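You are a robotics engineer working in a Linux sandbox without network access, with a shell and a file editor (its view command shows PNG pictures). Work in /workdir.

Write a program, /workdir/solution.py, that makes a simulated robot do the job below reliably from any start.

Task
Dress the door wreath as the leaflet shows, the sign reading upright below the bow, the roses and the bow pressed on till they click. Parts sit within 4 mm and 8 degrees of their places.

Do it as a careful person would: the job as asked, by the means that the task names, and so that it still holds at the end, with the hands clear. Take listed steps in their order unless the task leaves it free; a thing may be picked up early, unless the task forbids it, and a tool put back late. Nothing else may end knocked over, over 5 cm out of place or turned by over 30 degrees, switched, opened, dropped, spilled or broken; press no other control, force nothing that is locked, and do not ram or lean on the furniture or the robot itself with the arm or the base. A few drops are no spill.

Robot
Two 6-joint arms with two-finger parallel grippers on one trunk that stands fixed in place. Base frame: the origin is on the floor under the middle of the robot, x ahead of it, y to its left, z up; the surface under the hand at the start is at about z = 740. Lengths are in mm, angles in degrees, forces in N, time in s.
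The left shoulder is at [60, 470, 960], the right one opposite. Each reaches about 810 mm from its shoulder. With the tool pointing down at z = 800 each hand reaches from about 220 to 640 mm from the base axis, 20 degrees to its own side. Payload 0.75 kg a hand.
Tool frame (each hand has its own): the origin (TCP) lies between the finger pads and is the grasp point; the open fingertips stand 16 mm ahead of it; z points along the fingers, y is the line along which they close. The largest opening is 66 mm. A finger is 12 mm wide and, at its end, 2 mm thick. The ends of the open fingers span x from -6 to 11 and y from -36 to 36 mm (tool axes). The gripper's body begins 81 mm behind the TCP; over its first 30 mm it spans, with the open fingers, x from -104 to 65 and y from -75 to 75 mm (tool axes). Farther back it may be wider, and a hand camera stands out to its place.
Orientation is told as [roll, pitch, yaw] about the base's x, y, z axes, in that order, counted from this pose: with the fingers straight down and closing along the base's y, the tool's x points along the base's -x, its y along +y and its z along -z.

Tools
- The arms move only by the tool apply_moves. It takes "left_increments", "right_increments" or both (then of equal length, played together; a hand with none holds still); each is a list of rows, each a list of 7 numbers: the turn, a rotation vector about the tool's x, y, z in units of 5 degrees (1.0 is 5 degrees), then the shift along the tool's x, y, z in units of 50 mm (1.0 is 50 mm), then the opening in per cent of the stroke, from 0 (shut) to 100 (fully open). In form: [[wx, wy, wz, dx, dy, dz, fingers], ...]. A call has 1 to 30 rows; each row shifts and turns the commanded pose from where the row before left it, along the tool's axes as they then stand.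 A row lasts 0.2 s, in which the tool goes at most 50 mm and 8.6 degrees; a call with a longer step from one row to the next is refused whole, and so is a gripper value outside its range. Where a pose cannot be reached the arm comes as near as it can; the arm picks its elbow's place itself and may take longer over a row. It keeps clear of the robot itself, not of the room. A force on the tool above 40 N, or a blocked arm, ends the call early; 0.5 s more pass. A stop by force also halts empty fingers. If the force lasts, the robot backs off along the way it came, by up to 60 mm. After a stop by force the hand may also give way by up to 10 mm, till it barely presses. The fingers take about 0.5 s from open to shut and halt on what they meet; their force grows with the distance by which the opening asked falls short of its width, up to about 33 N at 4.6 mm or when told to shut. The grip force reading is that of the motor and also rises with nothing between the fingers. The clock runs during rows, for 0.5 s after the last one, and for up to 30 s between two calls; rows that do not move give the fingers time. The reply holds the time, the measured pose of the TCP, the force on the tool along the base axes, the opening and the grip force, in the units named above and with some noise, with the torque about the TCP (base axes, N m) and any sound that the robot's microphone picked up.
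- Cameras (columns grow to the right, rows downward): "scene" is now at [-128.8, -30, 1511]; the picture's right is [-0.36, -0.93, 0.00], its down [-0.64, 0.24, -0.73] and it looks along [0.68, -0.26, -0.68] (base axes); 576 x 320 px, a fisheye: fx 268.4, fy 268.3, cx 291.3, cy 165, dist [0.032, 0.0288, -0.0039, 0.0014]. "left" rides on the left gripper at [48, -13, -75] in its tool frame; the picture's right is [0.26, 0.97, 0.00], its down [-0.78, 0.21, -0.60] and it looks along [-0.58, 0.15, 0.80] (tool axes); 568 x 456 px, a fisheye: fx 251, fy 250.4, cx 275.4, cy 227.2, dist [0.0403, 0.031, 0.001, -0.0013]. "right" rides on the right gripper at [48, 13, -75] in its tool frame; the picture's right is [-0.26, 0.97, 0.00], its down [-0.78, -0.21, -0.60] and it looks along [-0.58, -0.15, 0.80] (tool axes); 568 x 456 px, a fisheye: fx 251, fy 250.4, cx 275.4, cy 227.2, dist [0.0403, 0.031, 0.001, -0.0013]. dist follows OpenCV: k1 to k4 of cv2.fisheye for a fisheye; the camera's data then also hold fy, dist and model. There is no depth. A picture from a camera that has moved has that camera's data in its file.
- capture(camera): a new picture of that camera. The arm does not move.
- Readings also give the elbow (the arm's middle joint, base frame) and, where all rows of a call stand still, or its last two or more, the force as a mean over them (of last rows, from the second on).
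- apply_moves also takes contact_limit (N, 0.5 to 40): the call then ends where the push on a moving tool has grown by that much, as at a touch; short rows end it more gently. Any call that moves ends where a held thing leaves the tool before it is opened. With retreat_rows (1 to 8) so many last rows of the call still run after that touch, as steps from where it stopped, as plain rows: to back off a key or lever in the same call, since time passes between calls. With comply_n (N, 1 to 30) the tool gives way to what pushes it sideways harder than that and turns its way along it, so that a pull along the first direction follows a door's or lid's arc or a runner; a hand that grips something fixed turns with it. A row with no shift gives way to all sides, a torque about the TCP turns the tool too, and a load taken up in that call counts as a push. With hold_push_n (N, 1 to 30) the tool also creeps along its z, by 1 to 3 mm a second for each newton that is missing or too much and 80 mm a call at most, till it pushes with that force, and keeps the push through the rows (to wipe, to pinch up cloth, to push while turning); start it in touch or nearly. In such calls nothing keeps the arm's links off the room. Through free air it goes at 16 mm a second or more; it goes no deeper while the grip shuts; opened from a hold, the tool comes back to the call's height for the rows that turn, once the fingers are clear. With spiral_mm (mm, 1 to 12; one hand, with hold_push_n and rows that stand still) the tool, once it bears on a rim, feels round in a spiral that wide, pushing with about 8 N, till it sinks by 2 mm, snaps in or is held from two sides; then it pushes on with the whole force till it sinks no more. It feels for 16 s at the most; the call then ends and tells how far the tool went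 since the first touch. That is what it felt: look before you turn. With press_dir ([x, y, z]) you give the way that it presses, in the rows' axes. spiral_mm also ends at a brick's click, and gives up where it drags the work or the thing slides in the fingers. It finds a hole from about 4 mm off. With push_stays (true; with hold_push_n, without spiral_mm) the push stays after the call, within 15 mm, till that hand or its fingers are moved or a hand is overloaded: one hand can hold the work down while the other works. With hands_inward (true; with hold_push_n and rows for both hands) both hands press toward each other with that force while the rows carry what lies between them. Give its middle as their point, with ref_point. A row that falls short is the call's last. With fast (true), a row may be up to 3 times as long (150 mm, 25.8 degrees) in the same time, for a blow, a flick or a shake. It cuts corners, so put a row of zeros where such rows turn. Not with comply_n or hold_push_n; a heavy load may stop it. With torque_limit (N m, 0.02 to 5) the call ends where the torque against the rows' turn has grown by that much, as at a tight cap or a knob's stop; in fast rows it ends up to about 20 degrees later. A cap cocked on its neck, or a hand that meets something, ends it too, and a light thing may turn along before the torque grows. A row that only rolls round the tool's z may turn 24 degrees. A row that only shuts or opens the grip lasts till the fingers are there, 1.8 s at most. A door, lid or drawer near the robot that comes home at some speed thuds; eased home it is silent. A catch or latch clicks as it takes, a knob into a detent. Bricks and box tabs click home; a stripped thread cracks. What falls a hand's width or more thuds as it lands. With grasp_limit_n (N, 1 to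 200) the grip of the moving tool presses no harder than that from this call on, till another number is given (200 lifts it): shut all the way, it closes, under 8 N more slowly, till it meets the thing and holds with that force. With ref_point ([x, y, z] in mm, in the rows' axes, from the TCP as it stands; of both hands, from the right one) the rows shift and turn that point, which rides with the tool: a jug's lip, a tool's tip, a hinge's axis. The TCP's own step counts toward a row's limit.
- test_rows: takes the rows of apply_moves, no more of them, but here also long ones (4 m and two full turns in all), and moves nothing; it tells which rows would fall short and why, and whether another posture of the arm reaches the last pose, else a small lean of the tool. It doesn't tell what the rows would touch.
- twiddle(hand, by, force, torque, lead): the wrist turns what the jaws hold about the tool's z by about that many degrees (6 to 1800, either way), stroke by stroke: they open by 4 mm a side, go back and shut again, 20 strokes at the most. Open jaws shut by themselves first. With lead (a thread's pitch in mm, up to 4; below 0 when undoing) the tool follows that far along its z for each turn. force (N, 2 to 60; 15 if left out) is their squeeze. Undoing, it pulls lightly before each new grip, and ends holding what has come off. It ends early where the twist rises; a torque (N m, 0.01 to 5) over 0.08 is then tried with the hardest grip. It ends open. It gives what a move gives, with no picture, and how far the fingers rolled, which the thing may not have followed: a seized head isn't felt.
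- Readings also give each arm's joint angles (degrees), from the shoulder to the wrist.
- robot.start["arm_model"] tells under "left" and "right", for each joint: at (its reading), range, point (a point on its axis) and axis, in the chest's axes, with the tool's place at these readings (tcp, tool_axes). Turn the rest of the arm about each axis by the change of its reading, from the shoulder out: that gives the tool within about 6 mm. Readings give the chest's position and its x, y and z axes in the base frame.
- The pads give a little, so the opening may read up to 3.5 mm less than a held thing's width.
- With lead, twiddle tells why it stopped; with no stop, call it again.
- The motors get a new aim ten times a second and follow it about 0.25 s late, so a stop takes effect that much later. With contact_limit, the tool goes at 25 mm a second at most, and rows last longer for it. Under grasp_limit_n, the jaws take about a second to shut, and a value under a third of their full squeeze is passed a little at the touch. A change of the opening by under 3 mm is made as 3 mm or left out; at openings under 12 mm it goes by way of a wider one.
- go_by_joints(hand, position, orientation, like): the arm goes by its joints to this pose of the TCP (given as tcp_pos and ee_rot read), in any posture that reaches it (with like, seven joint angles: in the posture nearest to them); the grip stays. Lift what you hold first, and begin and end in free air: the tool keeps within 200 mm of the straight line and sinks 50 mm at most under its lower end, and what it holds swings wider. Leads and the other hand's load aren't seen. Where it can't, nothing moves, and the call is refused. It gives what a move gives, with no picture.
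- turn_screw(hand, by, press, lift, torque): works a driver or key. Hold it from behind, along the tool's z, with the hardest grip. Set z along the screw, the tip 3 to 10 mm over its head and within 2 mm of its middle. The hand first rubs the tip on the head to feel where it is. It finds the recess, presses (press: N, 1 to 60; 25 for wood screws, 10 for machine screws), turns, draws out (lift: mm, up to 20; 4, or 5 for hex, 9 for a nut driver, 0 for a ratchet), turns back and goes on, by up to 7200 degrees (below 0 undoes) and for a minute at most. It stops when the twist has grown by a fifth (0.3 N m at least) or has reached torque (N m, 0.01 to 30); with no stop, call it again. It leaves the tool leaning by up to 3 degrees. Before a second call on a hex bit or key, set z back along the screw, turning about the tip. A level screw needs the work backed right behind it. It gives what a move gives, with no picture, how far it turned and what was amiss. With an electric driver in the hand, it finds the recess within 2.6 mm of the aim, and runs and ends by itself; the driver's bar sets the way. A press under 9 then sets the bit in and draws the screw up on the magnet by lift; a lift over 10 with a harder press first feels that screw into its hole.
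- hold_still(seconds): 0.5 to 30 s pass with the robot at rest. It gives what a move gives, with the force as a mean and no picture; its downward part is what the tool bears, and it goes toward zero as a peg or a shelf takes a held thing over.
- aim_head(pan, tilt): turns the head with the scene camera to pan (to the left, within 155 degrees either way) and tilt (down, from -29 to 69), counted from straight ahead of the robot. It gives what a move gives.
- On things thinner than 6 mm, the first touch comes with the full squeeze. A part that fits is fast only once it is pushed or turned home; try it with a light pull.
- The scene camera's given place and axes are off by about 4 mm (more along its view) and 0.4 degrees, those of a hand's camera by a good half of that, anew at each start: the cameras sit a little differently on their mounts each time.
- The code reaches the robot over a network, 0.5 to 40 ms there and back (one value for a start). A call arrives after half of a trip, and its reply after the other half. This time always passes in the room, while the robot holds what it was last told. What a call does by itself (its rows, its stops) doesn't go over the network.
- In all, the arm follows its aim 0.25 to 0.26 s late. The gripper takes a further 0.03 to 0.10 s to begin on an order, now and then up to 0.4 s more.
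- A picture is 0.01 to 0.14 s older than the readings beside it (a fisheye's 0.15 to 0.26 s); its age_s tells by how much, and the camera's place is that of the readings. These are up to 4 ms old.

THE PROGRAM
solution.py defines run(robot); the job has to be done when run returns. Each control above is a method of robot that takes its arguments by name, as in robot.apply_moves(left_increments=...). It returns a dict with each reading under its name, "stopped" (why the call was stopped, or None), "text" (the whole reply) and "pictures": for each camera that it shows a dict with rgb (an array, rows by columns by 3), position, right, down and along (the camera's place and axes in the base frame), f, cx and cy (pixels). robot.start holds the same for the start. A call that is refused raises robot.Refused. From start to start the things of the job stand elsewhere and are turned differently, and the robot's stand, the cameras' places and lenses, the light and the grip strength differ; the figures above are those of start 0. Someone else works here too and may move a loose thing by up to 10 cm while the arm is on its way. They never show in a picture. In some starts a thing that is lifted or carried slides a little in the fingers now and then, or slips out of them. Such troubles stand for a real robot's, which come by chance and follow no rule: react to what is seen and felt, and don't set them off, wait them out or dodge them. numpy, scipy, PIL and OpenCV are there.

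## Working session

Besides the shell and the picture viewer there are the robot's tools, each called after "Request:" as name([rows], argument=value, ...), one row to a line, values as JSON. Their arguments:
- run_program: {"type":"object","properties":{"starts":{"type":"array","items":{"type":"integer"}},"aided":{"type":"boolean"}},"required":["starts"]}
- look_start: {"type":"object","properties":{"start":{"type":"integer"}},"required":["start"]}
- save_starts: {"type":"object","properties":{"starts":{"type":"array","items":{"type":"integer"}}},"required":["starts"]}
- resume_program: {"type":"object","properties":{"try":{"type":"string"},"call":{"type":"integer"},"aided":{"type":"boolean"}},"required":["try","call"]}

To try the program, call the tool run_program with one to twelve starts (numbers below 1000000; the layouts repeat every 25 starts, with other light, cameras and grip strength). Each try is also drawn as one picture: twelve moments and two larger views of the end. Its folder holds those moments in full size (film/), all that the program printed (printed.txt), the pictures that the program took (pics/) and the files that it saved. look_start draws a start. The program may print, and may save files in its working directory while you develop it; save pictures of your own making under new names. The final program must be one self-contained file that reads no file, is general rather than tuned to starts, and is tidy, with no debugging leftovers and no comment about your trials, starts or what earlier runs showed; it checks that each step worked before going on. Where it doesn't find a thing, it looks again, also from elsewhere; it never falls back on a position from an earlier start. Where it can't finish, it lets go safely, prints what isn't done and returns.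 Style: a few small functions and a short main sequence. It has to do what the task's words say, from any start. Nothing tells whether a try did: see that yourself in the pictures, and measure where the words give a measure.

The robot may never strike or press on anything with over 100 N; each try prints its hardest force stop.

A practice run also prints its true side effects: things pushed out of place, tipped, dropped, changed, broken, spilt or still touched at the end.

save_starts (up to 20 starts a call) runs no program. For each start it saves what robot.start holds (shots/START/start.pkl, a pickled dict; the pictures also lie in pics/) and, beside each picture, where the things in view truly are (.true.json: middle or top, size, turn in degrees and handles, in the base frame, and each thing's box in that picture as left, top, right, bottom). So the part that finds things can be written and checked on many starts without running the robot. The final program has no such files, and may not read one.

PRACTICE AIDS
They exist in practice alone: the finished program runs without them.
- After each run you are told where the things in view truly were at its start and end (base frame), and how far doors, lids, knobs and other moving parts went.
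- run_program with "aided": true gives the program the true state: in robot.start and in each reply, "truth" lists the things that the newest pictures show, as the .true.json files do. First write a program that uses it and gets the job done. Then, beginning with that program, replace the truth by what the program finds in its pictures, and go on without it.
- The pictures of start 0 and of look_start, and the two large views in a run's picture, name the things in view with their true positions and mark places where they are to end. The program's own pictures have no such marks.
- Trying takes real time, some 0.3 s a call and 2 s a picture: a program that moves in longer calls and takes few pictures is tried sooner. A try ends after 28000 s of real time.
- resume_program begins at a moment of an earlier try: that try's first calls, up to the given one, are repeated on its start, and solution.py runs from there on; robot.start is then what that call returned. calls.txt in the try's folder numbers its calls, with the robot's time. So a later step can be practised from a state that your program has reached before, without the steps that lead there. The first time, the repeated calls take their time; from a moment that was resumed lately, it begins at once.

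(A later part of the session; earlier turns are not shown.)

```bash
cd /workdir; cat dev/src/a_base.py dev/src/b_view.py dev/src/c_fit.py
```

```text
"""Dress the door wreath: find each part with the hand cameras and set it on its peg, in the leaflet's order."""
from contextlib import suppress
from copy import copy
from dataclasses import dataclass
from itertools import chain, product

import cv2
import numpy as np
from scipy.optimize import least_squares
from scipy.spatial.transform import Rotation

TABLE, BOARD, DISC, PEG_TOP, SAFE = 740.0, 749.0, 775.0, 796.0, 895.0
UP = np.array([0.0, 0.0, 1.0])


class Trouble(Exception):
    """A step that did not work out."""


# ---------------------------------------------------------------- geometry
# Poses are 4x4 matrices in mm; most of these helpers also take stacks of them.

def turn(axis, degrees):
    """Pose that turns about the x, y or z axis."""
    c, s = np.cos(np.radians(degrees)), np.sin(np.radians(degrees))
    i, j = {"x": (1, 2), "y": (2, 0), "z": (0, 1)}[axis]
    pose = np.zeros(np.shape(c) + (4, 4)) + np.eye(4)
    pose[..., i, i], pose[..., i, j], pose[..., j, i], pose[..., j, j] = c, -s, s, c
    return pose


def shift(vector, rotvec=None):
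    """Pose from a position and an optional rotation vector in degrees."""
    pose = np.zeros(np.shape(vector)[:-1] + (4, 4)) + np.eye(4)
    pose[..., :3, 3] = vector
    if rotvec is not None:
        pose[:3, :3] = cv2.Rodrigues(np.radians(np.asarray(rotvec, float)))[0]
    return pose


def lifted(pose, height):
    return shift(height * UP) @ pose


def apply(pose, points):
    offset = pose[..., None, :3, 3] if pose.ndim > 2 and np.ndim(points) > 1 else pose[..., :3, 3]
    return np.asarray(points, float) @ np.swapaxes(pose[..., :3, :3], -1, -2) + offset


def inverse(pose):
    return np.linalg.inv(pose)


def rotvec(pose):
    return Rotation.from_matrix(pose[:3, :3]).as_rotvec(degrees=True)


def norm(vector):
    return np.sqrt(np.einsum("...i,...i", vector, vector))


def ramp(value, low, high):
    return np.clip((value - low) / (high - low), 0, 1)


def arccos(value):
    return np.degrees(np.arccos(np.clip(value, -1, 1)))


def wrap(degrees, period=360):
    return (degrees + period / 2) % period - period / 2


def bearing(vector):
    return np.degrees(np.arctan2(vector[..., 1], vector[..., 0]))


def heading(degrees):
    return turn("z", degrees)[..., :3, 0]


def leaning(position, azimuth, tilt):
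    """Tool pose with the fingers leaning from straight down toward an azimuth."""
    return shift(position) @ turn("z", azimuth) @ turn("y", 180 - tilt)


def lathe(profile, sides=24):
    """Points of a solid of revolution given as (radius, height) pairs."""
    return np.concatenate([radius * heading(np.arange(sides) * 360 / sides) + height * UP for radius, height in profile])


def box(xs, ys, zs):
    return np.array([(x, y, z) for x in xs for y in ys for z in zs], float)


# -------------------------------------------------------------------- arms

UPPER_ARM, KINK = np.hypot(60, 300), np.degrees(np.arctan2(60, 300))
LOW = np.array([-170, -100, 24, -170, 12, -172])
HIGH = np.array([170, 68, 170, 170, 122, 172])
SLACK = np.array([0.09, 0.82, 0.3, 0.05, 0.05, 0.05])  # degrees by which friction holds a joint back
DROOP = np.array([0.0, -0.7, 0.1, 0.0, -0.2, 0.0])  # degrees by which a joint is led against gravity
STIFFNESS = np.array([1, 4.5, 3.8, np.inf, 1.5, np.inf])  # N m per degree


class Arm:
    """One arm: kinematics with calibrated errors, and moves that make up for joint friction."""

    def __init__(self, robot, name):
        self.robot, self.name = robot, name
        self.side = 1 if name == "right" else -1
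        self.shoulder = np.array([60.0, -470.0 * self.side, 960.0])
        self.errors, self.base = np.zeros(15), np.eye(4)
        self.way, self.opening, self.clicked = np.zeros(6), 100.0, False
        self.load, self.origin, self.glances = None, None, []  # the kind of part held, where it lay, the latest views of it
        self.grasped, self.held = None, None  # its pose in the tool's frame: when it was taken, and as it is seen now
        self.read(robot.start)
        self.sent = self.forward(self.joints)
        self.mount = inverse(self.sent) @ camera_pose(robot.start["pictures"][name])

    def forward(self, q):
        pose = shift(self.shoulder) @ turn("z", self.side * q[0]) @ turn("y", q[1]) @ shift([60, 0, 300])
        pose = pose @ turn("y", q[2]) @ shift([0, 0, 300]) @ turn("z", self.side * q[3])
        return pose @ turn("y", q[4]) @ turn("z", self.side * q[5]) @ shift([0, 0, 200])

    def backward(self, pose):
        """Joint angles of a pose; the elbow comes out straight where it is too far away."""
        wrist = pose[..., :3, 3] - 200 * pose[..., :3, 2] - self.shoulder
        span, azimuth = np.minimum(norm(wrist), UPPER_ARM + 300), bearing(wrist)
        elbow = arccos((span ** 2 - UPPER_ARM ** 2 - 300 ** 2) / (600 * UPPER_ARM)) + KINK
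        lift = arccos((span ** 2 + UPPER_ARM ** 2 - 300 ** 2) / (2 * span * UPPER_ARM))
        lean = arccos(wrist[..., 2] / norm(wrist)) - lift - KINK
        hand = turn("y", -lean - elbow) @ turn("z", -azimuth) @ pose
        roll, pitch, spin = bearing(hand[..., 2]), arccos(hand[..., 2, 2]), bearing(hand[..., 2, :2] * [-1, 1])
        return np.stack([self.side * azimuth, lean, elbow, self.side * roll, pitch, self.side * spin], -1)

    def offsets(self, q, errors):
        """True minus read joint angles: encoder offsets and sag under gravity."""
        upper, fore, hand = (np.sin(np.radians(q[..., links].sum(-1) + kink))
                             for links, kink in (([1], KINK), ([1, 2], 0), ([1, 2, 4], 0)))
        sag = np.stack([upper + 0.6 * fore - 1.3, fore - 1, hand], -1) * errors[12:]
        return errors[:6] + sag @ np.eye(6)[[1, 2, 4]]

    def tool(self, q=None, errors=None):
        """True tool pose at read joint angles."""
        q, errors = self.joints if q is None else q, self.errors if errors is None else errors
        return self.base @ self.forward(q + self.offsets(q, errors))

    def eye(self, q, errors):
        """True pose of the hand camera at read joint angles."""
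        return self.tool(q, errors) @ shift(errors[6:9]) @ self.mount @ shift([0, 0, 0], errors[9:12])

    def solve(self, pose):
        """Joint readings at which the tool truly has this pose."""
        q = self.backward(inverse(self.base) @ pose)
        return q - self.offsets(q, self.errors)

    def margin(self, pose):
        """Degrees left to the nearest joint limit, or as good as that to the trunk; below zero the pose is out of reach."""
        q, (x, y, _) = self.solve(pose), np.moveaxis(apply(pose, (0, 0, -200)), -1, 0)
        return np.minimum(np.minimum(q - LOW, HIGH - q).min(-1), (x - 180 - 55 * ramp(abs(y), 250, 130)) / 4)

    def read(self, reply):
        roll, pitch, yaw = reply[self.name + "_ee_rot"]
        pose = shift(reply[self.name + "_tcp_pos"]) @ turn("z", yaw) @ turn("y", pitch) @ turn("x", roll) @ turn("y", 180)
        self.joints, self.width = self.backward(pose), reply[self.name + "_gripper_width"]
        self.clicked |= "snap" in reply["text"]

    def send(self, commands, pace=40.0, rest=0, **options):
        """Play commanded joint angles at no more than pace mm a row, then some rows at rest."""
        rows = []
        for command in commands:
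            last = self.backward(self.sent)
            poses = [self.forward(q) for q in np.linspace(last, command, 5)]
            steps = [inverse(a) @ b for a, b in zip(poses, poses[1:])]
            length = 4 * max(max(norm(step[:3, 3]) / (pace if rows else 45), norm(rotvec(step)) / 7.5) for step in steps)
            for q in np.linspace(last, command, int(length) + 2)[1:]:
                step, self.sent = inverse(self.sent) @ self.forward(q), self.forward(q)
                rows.append([*(rotvec(step) / 5).tolist(), *(step[:3, 3] / 50).tolist(), self.opening])
        rows += [[0, 0, 0, 0, 0, 0, self.opening]] * rest
        for first in range(0, len(rows), 30):
            try:
                reply = self.robot.apply_moves(**{self.name + "_increments": rows[first:first + 30]}, **options)
            except self.robot.Refused as refusal:
                reply = {**self.robot.hold_still(seconds=0.5), "stopped": str(refusal)}
            self.read(reply)
            if reply["stopped"] or "out of reach" in reply["text"]:
                self.sent, self.way = self.forward(self.joints + DROOP), np.zeros(6)
                raise Trouble(f"the {self.name} arm stopped short: {reply['stopped'] or 'out of reach'}")

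    def follow(self, path, pace=40.0, free=True):
        """Go through joint angles, leading each joint by its friction."""
        path, commands = [self.joints, *path], []
        for here, there in zip(path, path[1:]):
            self.way = np.where(abs(there - here) > 0.04, np.sign(there - here), self.way)
            commands += [q + DROOP + SLACK * self.way for q in ([there] if commands else [here, there])]
        self.send(commands, pace)
        if free:
            self.sent = self.forward(commands[-1] + 0.8 * (self.joints - path[-1]))

    def line(self, pose, pace=15.0, free=True):
        """Go to a pose on a straight line; free tells that nothing is touched on the way."""
        start = self.tool()
        step = inverse(start) @ pose
        count = int(max(norm(step[:3, 3]) / 15, norm(rotvec(step)) / 5)) + 1
        shares = np.arange(1, count + 1) / count
        self.follow([self.solve(start @ shift(step[:3, 3] * f, rotvec(step) * f)) for f in shares], pace, free)

    def settle(self, pose, point, within=0.8, height=2.0):
        """Correct until a point of the tool is where the pose puts it, within so much on the level and in height."""
        for count in range(8):
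            miss = apply(self.tool(), point) - apply(pose, point)
            TRACE("settle", count, miss, only=norm(miss) > 5)
            if norm(miss / [within, within, height]) < 1:
                break
            if miss[2] > max(4.5, 13 - 3 * count):
                self.halt("something is in the way")
            self.follow([self.solve(pose)], 5)

    def halt(self, reason):
        """Stop leading the joints and give up the step."""
        self.way = np.zeros(6)
        self.send([self.joints + DROOP])
        raise Trouble(f"the {self.name} arm stopped short: {reason}")

    def press(self, pose, force):
        """Lead the joints beyond a pose by what it takes to push straight down with a force."""
        q = self.solve(pose)
        levers = np.array([self.forward(q + step)[2, 3] - self.forward(q)[2, 3] for step in np.eye(6) * np.degrees(1e-3)])
        self.send([q + DROOP + SLACK * self.way - force * levers / STIFFNESS], rest=1)

    def seek(self):
        """Sink with a light push; on a peg's tip, feel round till the hole is found."""
        with suppress(Trouble):
            self.send([], rest=3, hold_push_n=5, spiral_mm=4, press_dir=(-self.tool()[2, :3]).tolist())
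        self.sent, self.way = self.forward(self.joints + DROOP), np.zeros(6)

    def holds(self):
        return self.load is not None and self.width > self.load.width / 2

    def raised(self, pose, height=SAFE):
        """The pose at a height that clears the table, drawn in where the arm is too short for it."""
        pose = lifted(pose, max(0, height - pose[2, 3]))
        inward = heading(bearing(self.shoulder - pose[:3, 3]))
        while self.solve(pose)[2] < LOW[2] + 1:
            pose = shift(inward * 3) @ pose
        return pose

    def travel(self, pose):
        """Go to a pose by way of the free air above the table."""
        if self.tool()[2, 3] < SAFE - 10:
            self.line(self.raised(self.tool()), 25)
        path = np.linspace(self.joints, self.solve(self.raised(pose)), 9)[1:]
        self.follow([self.solve(self.raised(self.tool(q), SAFE - 10)) for q in path])
        if pose[2, 3] < SAFE:
            self.line(pose, 25)

    def home(self):
        azimuth = -12 * self.side
        pose = leaning(self.shoulder + 380 * heading(azimuth) + 20 * UP, azimuth, 0)
        if norm(self.tool()[:3, 3] - pose[:3, 3]) > 20:
            self.travel(pose)

    def fingers(self, width, **options):
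        self.opening = float(np.clip(width / 0.66, 0, 100))
        self.send([], rest=1, **options)
        self.send([], rest=2, **options)

    def look(self):
        """A picture from the hand's camera; it also tells how a load now lies in the fingers."""
        self.send([], rest=1)
        picture = self.robot.capture(camera=self.name)["pictures"][self.name]
        view = View(picture, self)
        if self.load:
            if not self.holds():
                raise Trouble(f"the {self.load.name} has slipped out of the fingers")
            glance = View(picture, self, tips=4)
            glance.pose = inverse(glance.tool) @ glance.pose
            self.glances = self.glances[-2:] + [glance]
            self.held = in_hand(self.glances, self.load, self.grasped)
            view.hide(view.tool @ self.held, self.load.solids, 4)
        return view


# ---------------------------------------------------------------- pictures

CELL = 3  # mm that a cell of an overhead image spans
FINGER = [[(x, y, z) for x, z, thick in corners for y in (0, thick)] for corners in (
    [(11, 16, 2.5), (-1, 16, 2.5), (24, -44, 20), (-11, -63, 24), (24, -63, 24)],
    [(24, -44, 20), (34, -54, 23), (34, -64, 23), (30, -81, 26), (-14, -81, 26), (-11, -63, 24)])]


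def finger_solids(width, steps=7):
    """The fingers at an opening, as convex point sets in the tool frame."""
    blend = np.linspace(0, 1, steps)[:, None, None, None]
    solids = [(np.array(part) + [0, width / 2, 0]) * [1, side, 1] for part in FINGER for side in (-1, 1)]
    return [np.unique((solid[:, None] * blend + solid[None] * (1 - blend)).reshape(-1, 3), axis=0) for solid in solids]


def camera_pose(picture):
    pose = shift(picture["position"])
    pose[:3, :3] = Rotation.from_matrix(np.transpose([picture["right"], picture["down"], picture["along"]])).as_matrix()
    return pose


def blur(image, sigma):
    return cv2.GaussianBlur(image.astype(np.float32), (0, 0), sigma)


def sample(image, pixels):
    return cv2.remap(image, np.array(pixels, np.float32, ndmin=3), None, cv2.INTER_LINEAR)


class View:
    """A picture with its lens, the place that it was taken from, and the pixels that nothing hides."""

    def __init__(self, picture, arm=None, tips=16):
        self.focus, self.centre = np.array([picture["f"], picture["fy"]]), np.array([picture["cx"], picture["cy"]])
        self.dist, self.pose = picture["dist"], camera_pose(picture)
        self.colour, self.layers = blur(picture["rgb"] / 255, 0.6), {}
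        rows, columns = np.indices(self.colour.shape[:2])
        self.clear = (np.hypot(columns - self.centre[0], rows - self.centre[1]) < 1.12 * self.focus[0]).astype(np.float32)
        self.clear[:3], self.clear[-3:], self.clear[:, :3], self.clear[:, -3:] = 0, 0, 0, 0
        if arm:
            self.joints = arm.backward(self.pose @ inverse(arm.mount))
            self.tool, self.pose = arm.tool(self.joints), arm.eye(self.joints, arm.errors)
            self.hide(self.tool, [solid[solid[:, 2] <= tips + 0.1] for solid in finger_solids(arm.width)], 6)

    def layer(self, feature):
        """The image that a feature function makes of the picture."""
        if feature not in self.layers:
            self.layers[feature] = feature(self.colour).astype(np.float32)
        return self.layers[feature]

    def hide(self, pose, solids, margin):
        """Leave the pixels of convex solids out of what is measured."""
        for solid in solids:
            hull = cv2.convexHull(np.clip(self.project(apply(pose, solid)), -2000, 2000).astype(np.int32))
            cv2.fillConvexPoly(self.clear, hull, 0)
            cv2.polylines(self.clear, [hull], True, 0, 2 * margin)

    def lens(self, local):
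        """Pixels of points in the camera's frame."""
        radius = np.maximum(norm(local[..., :2]), 1e-9)
        angle = np.arctan2(radius, local[..., 2])
        bent = angle * np.polyval([*self.dist[::-1], 1], angle ** 2)
        return self.centre + self.focus * local[..., :2] * (bent / radius)[..., None]

    def project(self, points):
        return self.lens(apply(inverse(self.pose), points))


def redness(colour):
    red, green, blue = cv2.split(colour)
    return ramp((red - np.maximum(green, blue)) / (red + 0.03), 0.4, 0.6)


def greenness(colour):
    red, green, blue = cv2.split(colour)
    return ramp((green - np.maximum(red, blue)) / (green + 0.06), 0.04, 0.14)


def goldness(colour):
    """Golden, or glaring as satin does."""
    red, green, blue = cv2.split(colour)
    return np.maximum(ramp((green - blue) / (green + 0.03), 0.3, 0.55) * (red > green), ramp(green, 0.75, 0.88))


def warmth(colour):
    red, green, blue = cv2.split(colour)
    return ramp((red - blue) / (red + 0.03), 0.1, 0.25) * (green > blue)


def greyness(colour):
    return 1 - ramp((colour.max(2) - colour.min(2)) / (colour.max(2) + 0.03), 0.1, 0.45)


def whiteness(colour):
    return colour.min(2) ** 2


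def ink(colour):
    """Crimson, as the sign's lettering is."""
    red, green, blue = cv2.split(colour)
    return ramp((red - 2 * green + blue) / (red + 0.03), 0.05, 0.25)


def novelty(colour):
    """How much each pixel stands out from the smooth board or table around it."""
    root = np.sqrt(colour)
    return ramp(norm(root - cv2.medianBlur((root * 255).astype(np.uint8), 17) / 255), 0.02, 0.07)


def brass(colour):
    """Standing out and not green, as the hanging loop is."""
    return novelty(colour) * (1 - greenness(colour))


def wiry(colour):
    """On a thin line, the more so on a yellow one."""
    def ridge(image, kind):
        return cv2.morphologyEx(image, kind, cv2.getStructuringElement(cv2.MORPH_ELLIPSE, (9, 9)))

    red, green, blue = cv2.split(colour)
    line = np.maximum(*(norm(ridge(np.sqrt(colour), kind)) for kind in (cv2.MORPH_TOPHAT, cv2.MORPH_BLACKHAT)))
    yellow = ridge((np.minimum(red, green) - blue) / (green + 0.05), cv2.MORPH_TOPHAT)
    return (ramp(line, 0.02, 0.12) + ramp(yellow, 0.03, 0.15)) / 2 * (1 - greenness(colour))


def petals(colour):
    """Grey and finely figured, as the white roses are."""
    figured = cv2.morphologyEx(novelty(colour).astype(np.float32), cv2.MORPH_CLOSE, np.ones((7, 7)))
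    return figured * (0.4 + 0.6 * greyness(colour)) * (1 - redness(colour))


def ribbon(colour):
    """Golden and finely figured, as the bow is."""
    return (0.7 * goldness(colour) + 0.3 * warmth(colour)) * (0.3 + 0.7 * novelty(colour))


def grid(centre, half, step=CELL):
    """Places on the level of the centre."""
    x, y = np.meshgrid(*(np.arange(-h, h + step / 2, step) for h in np.broadcast_to(half, 2)), indexing="ij")
    return np.dstack([x, y, 0 * x]) + centre


def overhead(views, places, *features):
    """Each feature's mean at the places over the views that show them; near views count more."""
    total, weights = np.zeros((len(features),) + places.shape[:2]), 0.05
    for view in views:
        pixels = view.project(places)
        weight = sample(view.clear, pixels) * np.minimum((350 / norm(places - view.pose[:3, 3])) ** 3, 1)
        total, weights = total + [weight * sample(view.layer(feature), pixels) for feature in features], weights + weight
    return total / weights


def mean_over(image, kernel):
    return cv2.filter2D(image, -1, kernel / kernel.sum(), borderType=cv2.BORDER_CONSTANT)


def around(image, outer, inner=0):
    """Mean of an overhead image over a disc or a ring around each cell."""
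    radius = norm(grid([0, 0, 0], outer // CELL * CELL))
    return mean_over(image, (radius <= outer) & (radius >= inner))


def oblong(image, half, yaw):
    """Mean of an overhead image over a turned rectangle around each cell."""
    places = apply(turn("z", -yaw), grid([0, 0, 0], norm(half) // CELL * CELL))
    return mean_over(image, (abs(places[..., :2]) <= half).all(2))


def peak(places, score):
    return places.reshape(-1, 3)[score.argmax()], score.max()


# ----------------------------------------------------------- outline fitting

ROUGH = 0.03


def outline(project, solids, spacing=3.0):
    """Points on the outline of a union of convex solids, their outward normals in the picture, and their solids."""
    hulls = []
    for solid, pixels in zip(solids, np.split(project(np.concatenate(solids)), np.cumsum([len(s) for s in solids]))):
        order = cv2.convexHull(pixels.astype(np.float32), returnPoints=False)[:, 0]
        order = np.append(order, order[0])
        sides = np.diff(pixels[order], axis=0)
        lengths = norm(sides) + 1e-9
        along, outward = np.append(0, np.cumsum(lengths)), sides[:, ::-1] * [1, -1] / lengths[:, None]
        stops = np.arange(0, along[-1], spacing)
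        side = np.searchsorted(along, stops, "right") - 1
        share = ((stops - along[side]) / lengths[side])[:, None]
        hulls.append((solid[order[side]] * (1 - share) + solid[order[side + 1]] * share, outward[side],
                      pixels[order[side]] + sides[side] * share, outward, (pixels[order[:-1]] * outward).sum(1)))
    points, normals, pixels = (np.concatenate([hull[k] for hull in hulls]) for k in range(3))
    free = np.all([((pixels + 1.5 * normals) @ outward.T - levels).max(1) > 0.5 for *_, outward, levels in hulls], 0)
    return points[free], normals[free], np.repeat(range(len(hulls)), [len(hull[0]) for hull in hulls])[free]


def edges(view, features, pixels, normals, reach):
    """How far along each normal the thing seems to end, and how sure that is.

    Its edge is a change of colour with calm beyond it, or one at which the thing's feature falls."""
    steps = np.arange(-reach - 3, reach + 8)
    lines = pixels[:, None] + normals[:, None] * steps[:, None]
    colour = sample(view.layer(np.sqrt), lines)
    inside = sum(sample(view.layer(feature), lines) * (features == feature)[:, None] for feature in set(features))
    change, at = norm(colour[:, 2:] - colour[:, :-2]), np.arange(2 * reach + 1) + 2
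    before, peak, after = (change[:, at + k] for k in (-1, 0, 1))
    beyond = np.mean([change[:, at + k] for k in (3, 4, 5, 6)], 0)
    fall = ramp(inside[:, at - 1] - inside[:, at + 3], -0.15, 0.35)
    sure = (peak >= before) * (peak > after) * (peak / (peak + 0.04 + 3 * beyond) + peak / (peak + 0.04) * fall) / 2 * ramp(fall, -0.1, 0.2)
    best = np.arange(len(pixels)), np.argmax(sure * np.exp(-0.5 * (steps[at + 1] / reach) ** 2), 1)
    between = 0.5 * (before - after)[best] / np.minimum((before - 2 * peak + after)[best], -1e-6)
    return best[1] - reach + np.clip(between, -0.5, 0.5), sure[best]


def fit(views, solids, feature, place, sigma, reaches, start=None):
    """Parameters that lay the solids' outline on the edges in the views, and how well it then lies.

    place(parameters, view) is the pose of the solids in the camera's frame; sigma is each parameter's spread.
    The outline of a thick solid is only roughly known, so it counts less, the more so from close by."""
    sigma, rough = np.array(sigma, float), ROUGH * np.array([np.ptp(solid, axis=0).min() for solid in solids])
    x, features = 0 * sigma if start is None else start, np.broadcast_to(feature, len(solids))
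    for reach in reaches:
        rows = [np.zeros((0, len(x) + len(views) + 3))]
        for view, bias in zip(views, 0.3 * np.eye(len(views))):
            pose = place(x, view)
            points, normals, owners = outline(lambda p: view.lens(apply(pose, p)), solids)
            pixels, *moved = view.lens(apply(np.array([pose] + [place(x + step, view) for step in np.diag(sigma) / 100]), points))
            slopes = 100 * ((moved - pixels) * normals).sum(2).T
            doubt = 3 * rough[owners] ** 2 * (view.focus[0] / norm(apply(pose, points))) ** 3
            found = np.c_[slopes, np.tile(bias, (len(pixels), 1)), np.transpose(edges(view, features[owners], pixels, normals, reach)), doubt]
            rows.append(found[sample(view.clear, pixels)[0] > 0.9])
        rows = np.concatenate(rows)
        slope, (miss, sure, doubt) = rows[:, :-3], rows[:, -3:].T
        pull, left = np.r_[-x / sigma, np.zeros(len(views))], miss
        for scale in (1, 0.5, 0.3, 0.3):
            trust = sure ** 2 / (0.5 + doubt / 2) / (1 + left ** 2 / ((scale * reach) ** 2 + doubt / 8))
            step = np.linalg.solve(slope.T @ (slope * trust[:, None]) + np.eye(len(pull)), slope.T @ (trust * miss) + pull)
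            left = miss - slope @ step
        x = x + step[:len(x)] * sigma
    return x, np.sum(sure * np.exp(-left ** 2 / (6 + doubt / 8))) / (len(left) + 15)


def refine(views, solids, feature, pose, sigma, reaches=(8, 5, 3, 3), frame=None):
    """The pose, shifted along and turned about the axes of a frame, that fits the views best, and how well."""
    frame = shift(pose[:3, 3]) if frame is None else frame
    eyes, local = {view: inverse(view.pose) @ frame for view in views}, inverse(frame) @ pose
    x, score = fit(views, solids, feature, lambda x, view: eyes[view] @ shift(x[:3], x[3:]) @ local, sigma, reaches)
    return frame @ shift(x[:3], x[3:]) @ local, score


def best(tries):
    """The try with the highest score, which is its last item."""
    return max(tries, key=lambda found: found[-1])
```

```bash
cd /workdir; cat dev/src/d_kinds.py dev/src/e_ring.py dev/src/f_find.py
```

```text
# ------------------------------------------------------------------- parts
# A part's frame lies at the foot of its hole, with x toward the top of the wreath.

PEGS = 100 * heading(45 * np.arange(8))
PEG_NAMES = ("top", "top left", "left", "bottom left", "bottom", "bottom right", "right", "top right")


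def peg_solids():
    return [lathe([(3.2, 0), (3.2, 10)], 12), lathe([(2.1, 10), (2.1, 17), (1.1, 20)], 12), lathe([(9.2, 0), (9.2, -1.2)])]


def rose_solids(wide, high):
    bloom = lathe([(9.3, 10), (18.3, 13.9), (23.5, 21.8), (26.2, 32), (25.4, 39), (14.9, 42.2)])
    return [bloom * [wide, wide, high], lathe([(6.5, 0), (6.5, 10)], 12)]


def rosette_solids():
    half = np.array([(7, 3, 2.4), (14, 9, 4.5), (22, 12.4, 6.3), (30, 12.3, 6.8), (38, 8.3, 5.6), (44.7, 0, 3.4)])
    return [apply(turn("z", 72 * k - 90), np.r_[half, half * [1, -1, 1]]) for k in range(5)] + [lathe([(8, 0), (8, 10)], 16)]


def bow_solids():
    angle = np.arange(12) * np.pi / 6
    out, up = np.sin(angle / 2), np.sin(angle)
    half = [np.concatenate([apply(turn("z", swing), np.c_[length * out, side * (5 + 3.5 * out), 18.3 + height * up])
                            for side in (-1, 1)]) for swing, length, height in ((73, 40.4, 7), (102.2, 34.6, 8.1))]
    half.append(np.array([(-5, 0, 18.6), (-4, 7, 18.6), (-37, 25, 9.7), (-44, 10, 10.3)]))
    return half + [solid * [1, -1, 1] for solid in half] + [lathe([(4, 17), (6.5, 22), (4, 28)], 8), lathe([(6.5, 0), (6.5, 14)], 12)]


def loop_solids():
    return [lathe([(7.8, 0), (7.8, 10.4)], 16), box((6, 26), (-3.6, 3.6), (0, 3)), lathe([(23.6, 0.2), (23.6, 2.2)], 32) + [47, 0, 0]]


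def wire_score(lines):
    """How clearly a circle of wire shows in the third worst of its eight sectors."""
    places, sectors = grid([0, 0, 0], 39), []
    for angle in range(0, 360, 45):
        inner, wire, outer = (mean_over(lines, (abs(wrap(bearing(places) - angle)) <= 22.5) & (abs(norm(places) - radius) <= half))
                              for radius, half in ((10, 5), (22.5, 3), (34, 4)))
        sectors.append(wire - np.maximum(inner, outer))
    return 2 * np.sort(sectors, 0)[2]


def plate_score(figured, grey, crimson):
    plate = figured + grey
    shape = np.max([oblong(plate, (21, 114), yaw) - oblong(plate, (39, 132), yaw) for yaw in range(0, 180, 6)], 0)
    return 2 * shape * ramp(around(crimson, 21), 0, 0.12)


def rests(*tilts):
    """Ways to lie: for each tilt, given as (degrees, toward, step of yaw, period of yaw), a stack of all its yaws."""
    return [turn("z", np.arange(0, period, step) + toward) @ turn("y", tilt) @ turn("z", -toward) for tilt, toward, step, period in tilts]


@dataclass(eq=False)
class Kind:
    """What the parts of one sort have in common."""
    name: str
    solids: list  # its shape, as convex point sets
    feature: callable  # what tells it from its background
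    bulk: list  # (x, y, radius, top) of upright cylinders that hold it
    grip: float  # height at which the finger tips hold it
    width: float  # its width there
    seats: tuple = ()  # the pegs that each part goes on
    middle: tuple = (0, 0, 0)  # the point at which it is spotted
    radius: float = 0  # about how far it reaches from there
    clues: tuple = ()  # features whose overhead images go into score
    score: callable = None
    rests: tuple = ()  # orientations in which it may lie
    period: int = 360  # degrees after which it looks the same
    spins: tuple = tuple(range(0, 360, 6))  # directions in which the hand may lean over it
    play: int = 0  # degrees by which closing fingers may straighten it
    depth: float = 0  # how far behind the finger tips the pads bear on it
    clicks: bool = False

    @property
    def pinch(self):
        return self.grip + self.depth


ROSETTE = Kind("leaf rosette", rosette_solids(), greenness, [(0, 0, 42, 6), (0, 0, 8, 10)], grip=5.5, width=15,
               seats=((5,), (7,), (3,), (1,)), middle=(0, 0, 5), radius=42, clues=(greenness,),
               score=lambda green: around(green, 36), period=72,
               rests=rests((0, 0, 12, 72), (28, 0, 24, 360), (28, 36, 24, 360)))
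SIGN = Kind("sign", [box((-20, 20), (-112, 112), (0.8, 4.5))], greyness, [(0, y, 23, 5) for y in range(-96, 97, 32)],
            grip=-3, width=39, seats=((2, 6),), middle=(0, 0, 4), radius=110, clues=(novelty, greyness, ink),
            score=plate_score, rests=rests((0, 0, 6, 180)), spins=(90, 270))
LOOP = Kind("hanging loop", loop_solids(), brass, [(0, 0, 8, 10), (47, 0, 25, 3)], grip=4.5, width=15,
            seats=((0,),), middle=(47, 0, 2), radius=30, clues=(wiry,), score=wire_score,
            rests=rests((0, 0, 15, 360), *((28, toward, 20, 360) for toward in (0, 90, 180, 270))),
            spins=tuple(6 * round(22.5 * flat / 6) for flat in range(16)))
RED = Kind("red rose", rose_solids(1, 1), redness, [(0, 0, 27, 43)], grip=19, width=51,
           seats=((1,), (3,), (7,), (5,)), middle=(0, 0, 25), radius=27, clues=(redness,), score=lambda red: around(red, 21),
           rests=rests((0, 0, 1, 1), (56, 0, 30, 360), (180, 0, 1, 1)), period=6, depth=13, clicks=True)
WHITE = Kind("white rose", rose_solids(0.87, 0.965), petals, [(0, 0, 24, 41)], grip=18, width=44,
             seats=((2,), (4,), (6,)), middle=(0, 0, 24), radius=24, clues=(petals,),
             score=lambda grey: around(grey, 19) - 0.5 * around(grey, 42, 32), rests=RED.rests, period=6, depth=13, clicks=True)
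BOW = Kind("bow", bow_solids(), goldness, [(-4, 0, 43, 27)], grip=19.5, width=14,
           seats=((0,),), middle=(-6, 0, 16), radius=42, clues=(ribbon,), score=lambda gold: 1.5 * around(gold, 27),
           rests=rests((0, 0, 20, 360), (46, 0, 20, 360), (30, 105, 20, 360), (30, -105, 20, 360)),
           spins=(90, 270), play=30, clicks=True)
PEG = Kind("peg", peg_solids(), whiteness, [], grip=12.5, width=4.5)
VINE = Kind("vine", [], None, [], grip=-17, width=46, spins=(90, 270))
LEAF = Kind("leaf", [], None, [], grip=1, width=24, spins=(0, 180))
WIRE = Kind("wire", [], None, [], grip=-4, width=5, spins=(90, 270))
LEAFLET_ORDER = (ROSETTE, SIGN, LOOP, RED, WHITE, BOW)


def seat_on_ring(kind, pegs):
    return shift(PEGS[list(pegs)].mean(0) + 11.5 * kind.clicks * UP)


def handles(kind, pose, pinned):
    """(kind, pose) of the places by which a part on its peg can be turned."""
    if kind is ROSETTE:
        return [(LEAF, pose @ turn("z", angle - 90) @ shift([30, 0, 0])) for angle in range(0, 360, 72)]
    if kind is LOOP and pinned:
        return [(WIRE, pose @ shift([47, 0, -1]) @ turn("z", angle) @ shift([22.5, 0, 0])) for angle in (-90, -75, -60, 60, 75, 90)]
    return [(kind, pose)]


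def middle_of(kind, pose):
    return apply(pose, kind.middle)


def cylinders(parts):
    """(x, y, radius, top) of upright cylinders that hold these (kind, pose)."""
    rows = [[*apply(pose, (x, y, top / 2))[:2], radius, apply(pose, lathe([(0, 0), (0, top), (radius, top / 2)]) + [x, y, 0])[:, 2].max()]
            for kind, pose in parts for x, y, radius, top in kind.bulk]
    return np.reshape(rows, (-1, 4))


def gaps(places, obstacles):
    """Level distance from each place to the nearest cylinder."""
    return (norm(places[..., None, :2] - obstacles[:, :2]) - obstacles[:, 2]).min(-1, initial=np.inf)


# -------------------------------------------------------------------- ring

ERROR_SIGMA = [1.5, 1, 1, 3, 2, 3, 2, 2, 2, 0.3, 0.3, 0.3, 0.3, 0.3, 0.3]
LEAVES = (69, 112, 135, 168, 192, 223, 237, 258, 292)  # bearings from the top peg at which the vine's rim has a leaf
GAPS = (2, 124, 159, 178, 203, 215, 245, 249, 272, 283, 302, 313, 325, 347, 357)  # and at which it has none


def ring_centre(views, near, half):
    """Middle of the best ring of leaves on the table, and how much of it shows."""
    places = grid([*near[:2], 770], half)
    green, = overhead(views, places, greenness)
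    score = around(green, 122, 78) - 0.5 * around(green, 55)
    return peak(places + (DISC - 770) * UP, score)


def spot_pegs(view, near):
    """Bearings and pixels of the white peg discs, found without trusting the camera's pose."""
    centre = ring_centre([view], near, 190)[0] + UP
    places = grid(centre, 150, 1.5)
    white, clear = (sample(image, view.project(places)) for image in (view.colour.min(2), view.clear))
    spots = (blur(white, 3) - blur(white, 9)) * (blur(clear, 4) > 0.97) * (abs(norm(places - centre) - 100) < 18)
    peaks = places[(spots == cv2.dilate(spots, np.ones((21, 21)))) & (spots > 0.45 * spots.max())]
    angles = bearing(peaks - centre)
    regular = abs(wrap(angles - peg_phase(angles), 45)) < 9
    return angles[regular], view.project(peaks[regular])


def peg_phase(angles):
    return np.degrees(np.angle(np.exp(8j * np.radians(angles)).sum())) / 8


def top_first(views, ring):
    """The bare ring's pose with x toward its top peg, where its uneven leaves clearly tell which that is.

    The pegs look alike, but each takes only its own kind of part."""
    turns = ring @ turn("z", 45 * np.arange(8))
    green, = overhead(views, apply(turns, 118 * heading(LEAVES + GAPS) - 3 * UP), greenness)
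    scores = green[:, :len(LEAVES)].mean(1) - green[:, len(LEAVES):].mean(1)
    TRACE("top", scores.round(2).tolist())
    return turns[scores.argmax()] if scores.max() - np.sort(scores)[-2] > 0.2 else ring


def calibrate(arm, views, near):
    """The arm's errors and the bare ring's pose that agree best with the views, and each view's agreement."""
    spots = [spot_pegs(view, near) for view in views]
    yaw = peg_phase(np.concatenate([angles for angles, _ in spots]))
    sigma, solids = np.r_[6, 6, 10, ERROR_SIGMA], [solid + peg for peg in PEGS for solid in peg_solids()]

    def ring(x):
        return shift(near + [x[0], x[1], 0]) @ turn("z", yaw + x[2])

    def place(x, view):
        return inverse(arm.eye(view.joints, x[3:])) @ ring(x)

    def cost(x):
        misses = [view.lens(apply(place(x, view), PEGS[np.rint((angles - yaw) / 45).astype(int) % 8] + UP)) - pixels
                  for view, (angles, pixels) in zip(views, spots)]
        return np.r_[np.concatenate(misses).ravel() / 2, x / sigma]

    x = least_squares(cost, least_squares(cost, 0 * sigma, loss="soft_l1").x, loss="cauchy").x
    x, _ = fit(views, solids, whiteness, place, sigma, (4, 3, 2, 2), x)
    return x[3:], ring(x), [fit([view], solids, whiteness, lambda _, v: place(x, v), [1], [2])[1] for view in views]


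def viewpoint(arm, target, azimuth, tilt, distance, sight=(-0.33, 0.1, 0.94), lowest=855):
    """A reachable tool pose from which the hand camera sees a target along a line of sight, or None."""
    pose = leaning([0, 0, 0], azimuth, tilt)
    ray = pose[:3, :3] @ (np.array(sight) * [1, -arm.side, 1])
    poses = shift(target - np.outer(distance + np.arange(0, 250, 10), ray) - pose[:3, :3] @ arm.mount[:3, 3]) @ pose
    return next(iter(poses[(poses[:, 2, 3] >= lowest) & (arm.margin(poses) > 0)]), None)


def ring_views(arm, centre):
    """Pictures of the ring from postures that differ enough to tell the joints' errors apart."""
    views, toward = [], bearing(centre - arm.shoulder)
    for swing, tilt, spin, aside, distance in [(0, 10, 0, 0, 300), (-45, 20, -10, -40, 220), (-35, 35, 25, 30, 180),
                                               (0, 35, -30, 0, 170), (35, 35, -20, -30, 180), (45, 20, 10, 40, 220),
                                               (25, 5, 20, 0, 200), (-25, 5, -20, 0, 200), (0, 25, 0, 0, 150)]:
        for short in range(0, 200, 30):
            target = centre + aside * heading(toward + 90) - short * heading(toward)
            pose = viewpoint(arm, target, toward + swing, tilt, distance)
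            if pose is not None and arm.margin(pose @ turn("z", spin)) > 0:
                arm.travel(pose @ turn("z", spin))
                views.append(arm.look())
                break
    return views


def views_of(arm, targets, distance, **sight):
    """A picture of each (target, swing, tilt); the hand swings less, or stays short of it, where it must."""
    views = []
    for target, swing, tilt in targets:
        toward = bearing(target - arm.shoulder)
        poses = (viewpoint(arm, target - short * heading(toward), toward + swing * share, tilt + 12 * (1 - share), distance, **sight)
                 for short in range(0, 200, 25) for share in (1, 0.6))
        pose = next((pose for pose in poses if pose is not None), None)
        if pose is not None:
            arm.travel(pose)
            views.append(arm.look())
    if not views:
        raise Trouble(f"the {arm.name} hand cannot look there")
    return views


def survey_views(arm, middle):
    """Pictures of the arm's half of the table, taken past the finger tips."""
    stops = [(-140, 420, 5), (110, 400, 15), (110, 220, 15), (-140, 230, 5), (-120, 30, 10), (80, 30, 20)]
    return views_of(arm, [(middle + [x, -arm.side * y, 0], 0, tilt) for x, y, tilt in stops], 290, sight=(-0.12, 0, 1))


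def close_views(arm, target, distance=150):
    return views_of(arm, [(target, swing, tilt) for swing, tilt in ((-40, 20), (40, 20), (0, 5))], distance)


# ----------------------------------------------------------- finding the parts

BOARD_HALF = np.array([180, 400])
SURE, LIKELY, FAINT = 0.42, 0.3, 0.25  # scores of a fit or a sighting


def tilt_of(pose):
    return arccos(pose[..., 2, 2])


def yaw_of(pose):
    return bearing(pose[..., :2, 0] + pose[..., 1::-1, 1] * [1, -1])


def levelled(pose, point=(0, 0, 0)):
    """The pose set upright about one of its points."""
    return shift(apply(pose, point)) @ turn("z", yaw_of(pose)) @ shift(-np.array(point))


def find_board(views, near):
    places = grid([*near[:2], BOARD], (330, 560))
    wood, = overhead(views, places, warmth)
    yaw, middle, _ = best((yaw, *peak(places, oblong(wood, BOARD_HALF, yaw) - 0.6 * oblong(wood, BOARD_HALF + 30, yaw)))
                          for yaw in range(-15, 16, 3))
    top = box(*np.outer(BOARD_HALF, (-1, 1)), (0,))
    return refine(views, [top], warmth, shift(middle) @ turn("z", yaw), [6, 6, 0.01, 0.01, 0.01, 2], (10, 6, 4))[0]


def floor(board, points):
    return np.where((abs(apply(inverse(board), points)[..., :2]) < BOARD_HALF).all(-1), BOARD, TABLE)


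def fitted(kind, views, pose, reaches=(6, 4, 3, 3), spread=6):
    """The pose of a part, refined from a guess, and how well it fits."""
    lean = 1 if kind.clicks and tilt_of(pose) < 10 else 5
    return refine(views, kind.solids, kind.feature, pose, [spread] * 3 + [lean, lean, 1.6 * spread], reaches,
                  shift(middle_of(kind, pose)))


def squeezed(kind, held, grasp):
    """A part's pose in the tool's frame once the pads have closed on it: midway between them and square to them."""
    pinch, along = apply(held, kind.pinch * UP), held[:3, :3] @ np.cross(UP, grasp[:3, 1])
    square = along * [1, 0, 1]
    return shift(pinch * [1, 0, 1], np.degrees(np.cross(along, square / norm(square)))) @ shift(-pinch) @ held


def in_hand(glances, kind, grasped):
    """The pose of a held part in the tool's frame. All glances come from one side, so it stays close to the grasp."""
    sigma = np.array([1.1, 0.7, 1.1, *((0.7, 2, 0.7) if kind is SIGN else (3, 0.8, 3))]) / np.sqrt(len(glances))
    pose, score = refine(glances, kind.solids, kind.feature, grasped, sigma, frame=shift(apply(grasped, kind.pinch * UP)))
    TRACE("in_hand", kind.name, round(score, 2), (pose - grasped)[:3, 3], rotvec(pose @ inverse(grasped)), draw=(glances[-1:], kind, pose))
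    return pose


def right_way_up(views, sign):
    """The sign's pose with the bulk of its lettering, the small letters, in its lower half."""
    writing, = overhead(views, apply(sign, grid([0, 0, 4.5], (14, 70), 1)), ink)
    return sign if writing[:10].mean() > writing[-10:].mean() else sign @ turn("z", 180)


def unlikeliness(kind, pose, board):
    """What counts against a pose: that it is tipped, and that it is sunk into the table or floats above it."""
    points = apply(pose, np.concatenate(kind.solids))
    return 0.03 * (tilt_of(pose) > 25) + 0.15 * ramp(abs((points[:, 2] - floor(board, points)).min()), 8, 23)


def recognise(kind, views, near, board):
    """The pose of the part of this kind near a place, and how well it fits the close views."""
    levels = [grid(near + rise * UP, 2 * kind.radius + 30) for rise in (-9, -3, 3, 9, 17, 25)]
    middle, clue = best(peak(places, kind.score(*overhead(views, places, *kind.clues)) - ramp(norm(places - near), 20, 120))
                        for places in levels)
    tries = []
    for attitudes in kind.rests:
        rough = [fitted(kind, views, pose, (12, 8, 4)) for pose in shift(middle) @ attitudes @ shift(-np.array(kind.middle))]
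        tries += [fitted(kind, views, shift(nudge) @ pose, (8, 5, 3, 3)) for pose, _ in sorted(rough, key=lambda found: -found[1])[:3]
                  for nudge in 7 * np.r_[np.eye(3), -np.eye(3), [[0, 0, 0]]]]
    pose, score = max(tries, key=lambda found: found[1] - unlikeliness(kind, found[0], board))
    if kind.clicks and tilt_of(pose) < (15 if kind is BOW else 30):
        pose, score = fitted(kind, views, levelled(pose, kind.middle))
    return right_way_up(views, pose) if kind is SIGN else pose, min(score - unlikeliness(kind, pose, board), clue)


def spot(views, region, weight, missing, known):
    """(kind, rough pose, score) of what looks like the missing parts; the places of other parts count less."""
    sightings, known = [], list(known)
    for kind in filter(missing.get, (RED, ROSETTE, LOOP, SIGN, BOW, WHITE)):
        places = region + (kind.middle[2] - 2 + 10 * (kind is SIGN)) * UP
        score = weight(kind, places) * kind.score(*overhead(views, places, *kind.clues))
        for other, pose in known:
            taken = gaps(places, cylinders([(other, pose)])) < 15
            score = np.where(taken, 0 if other is kind else np.minimum(score, FAINT + 0.05 * score), score)
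        for count in range(missing[kind] + 2):
            place, value = peak(places, score)
            score = score * (norm(places - place) > 1.5 * kind.radius)
            sightings.append((kind, shift(place - kind.middle), value if count < missing[kind] else min(value, SURE)))
        known += [(kind, pose) for other, pose, value in sightings if other is kind and value > SURE]
    return [sighting for sighting in sightings if sighting[2] > FAINT]
```

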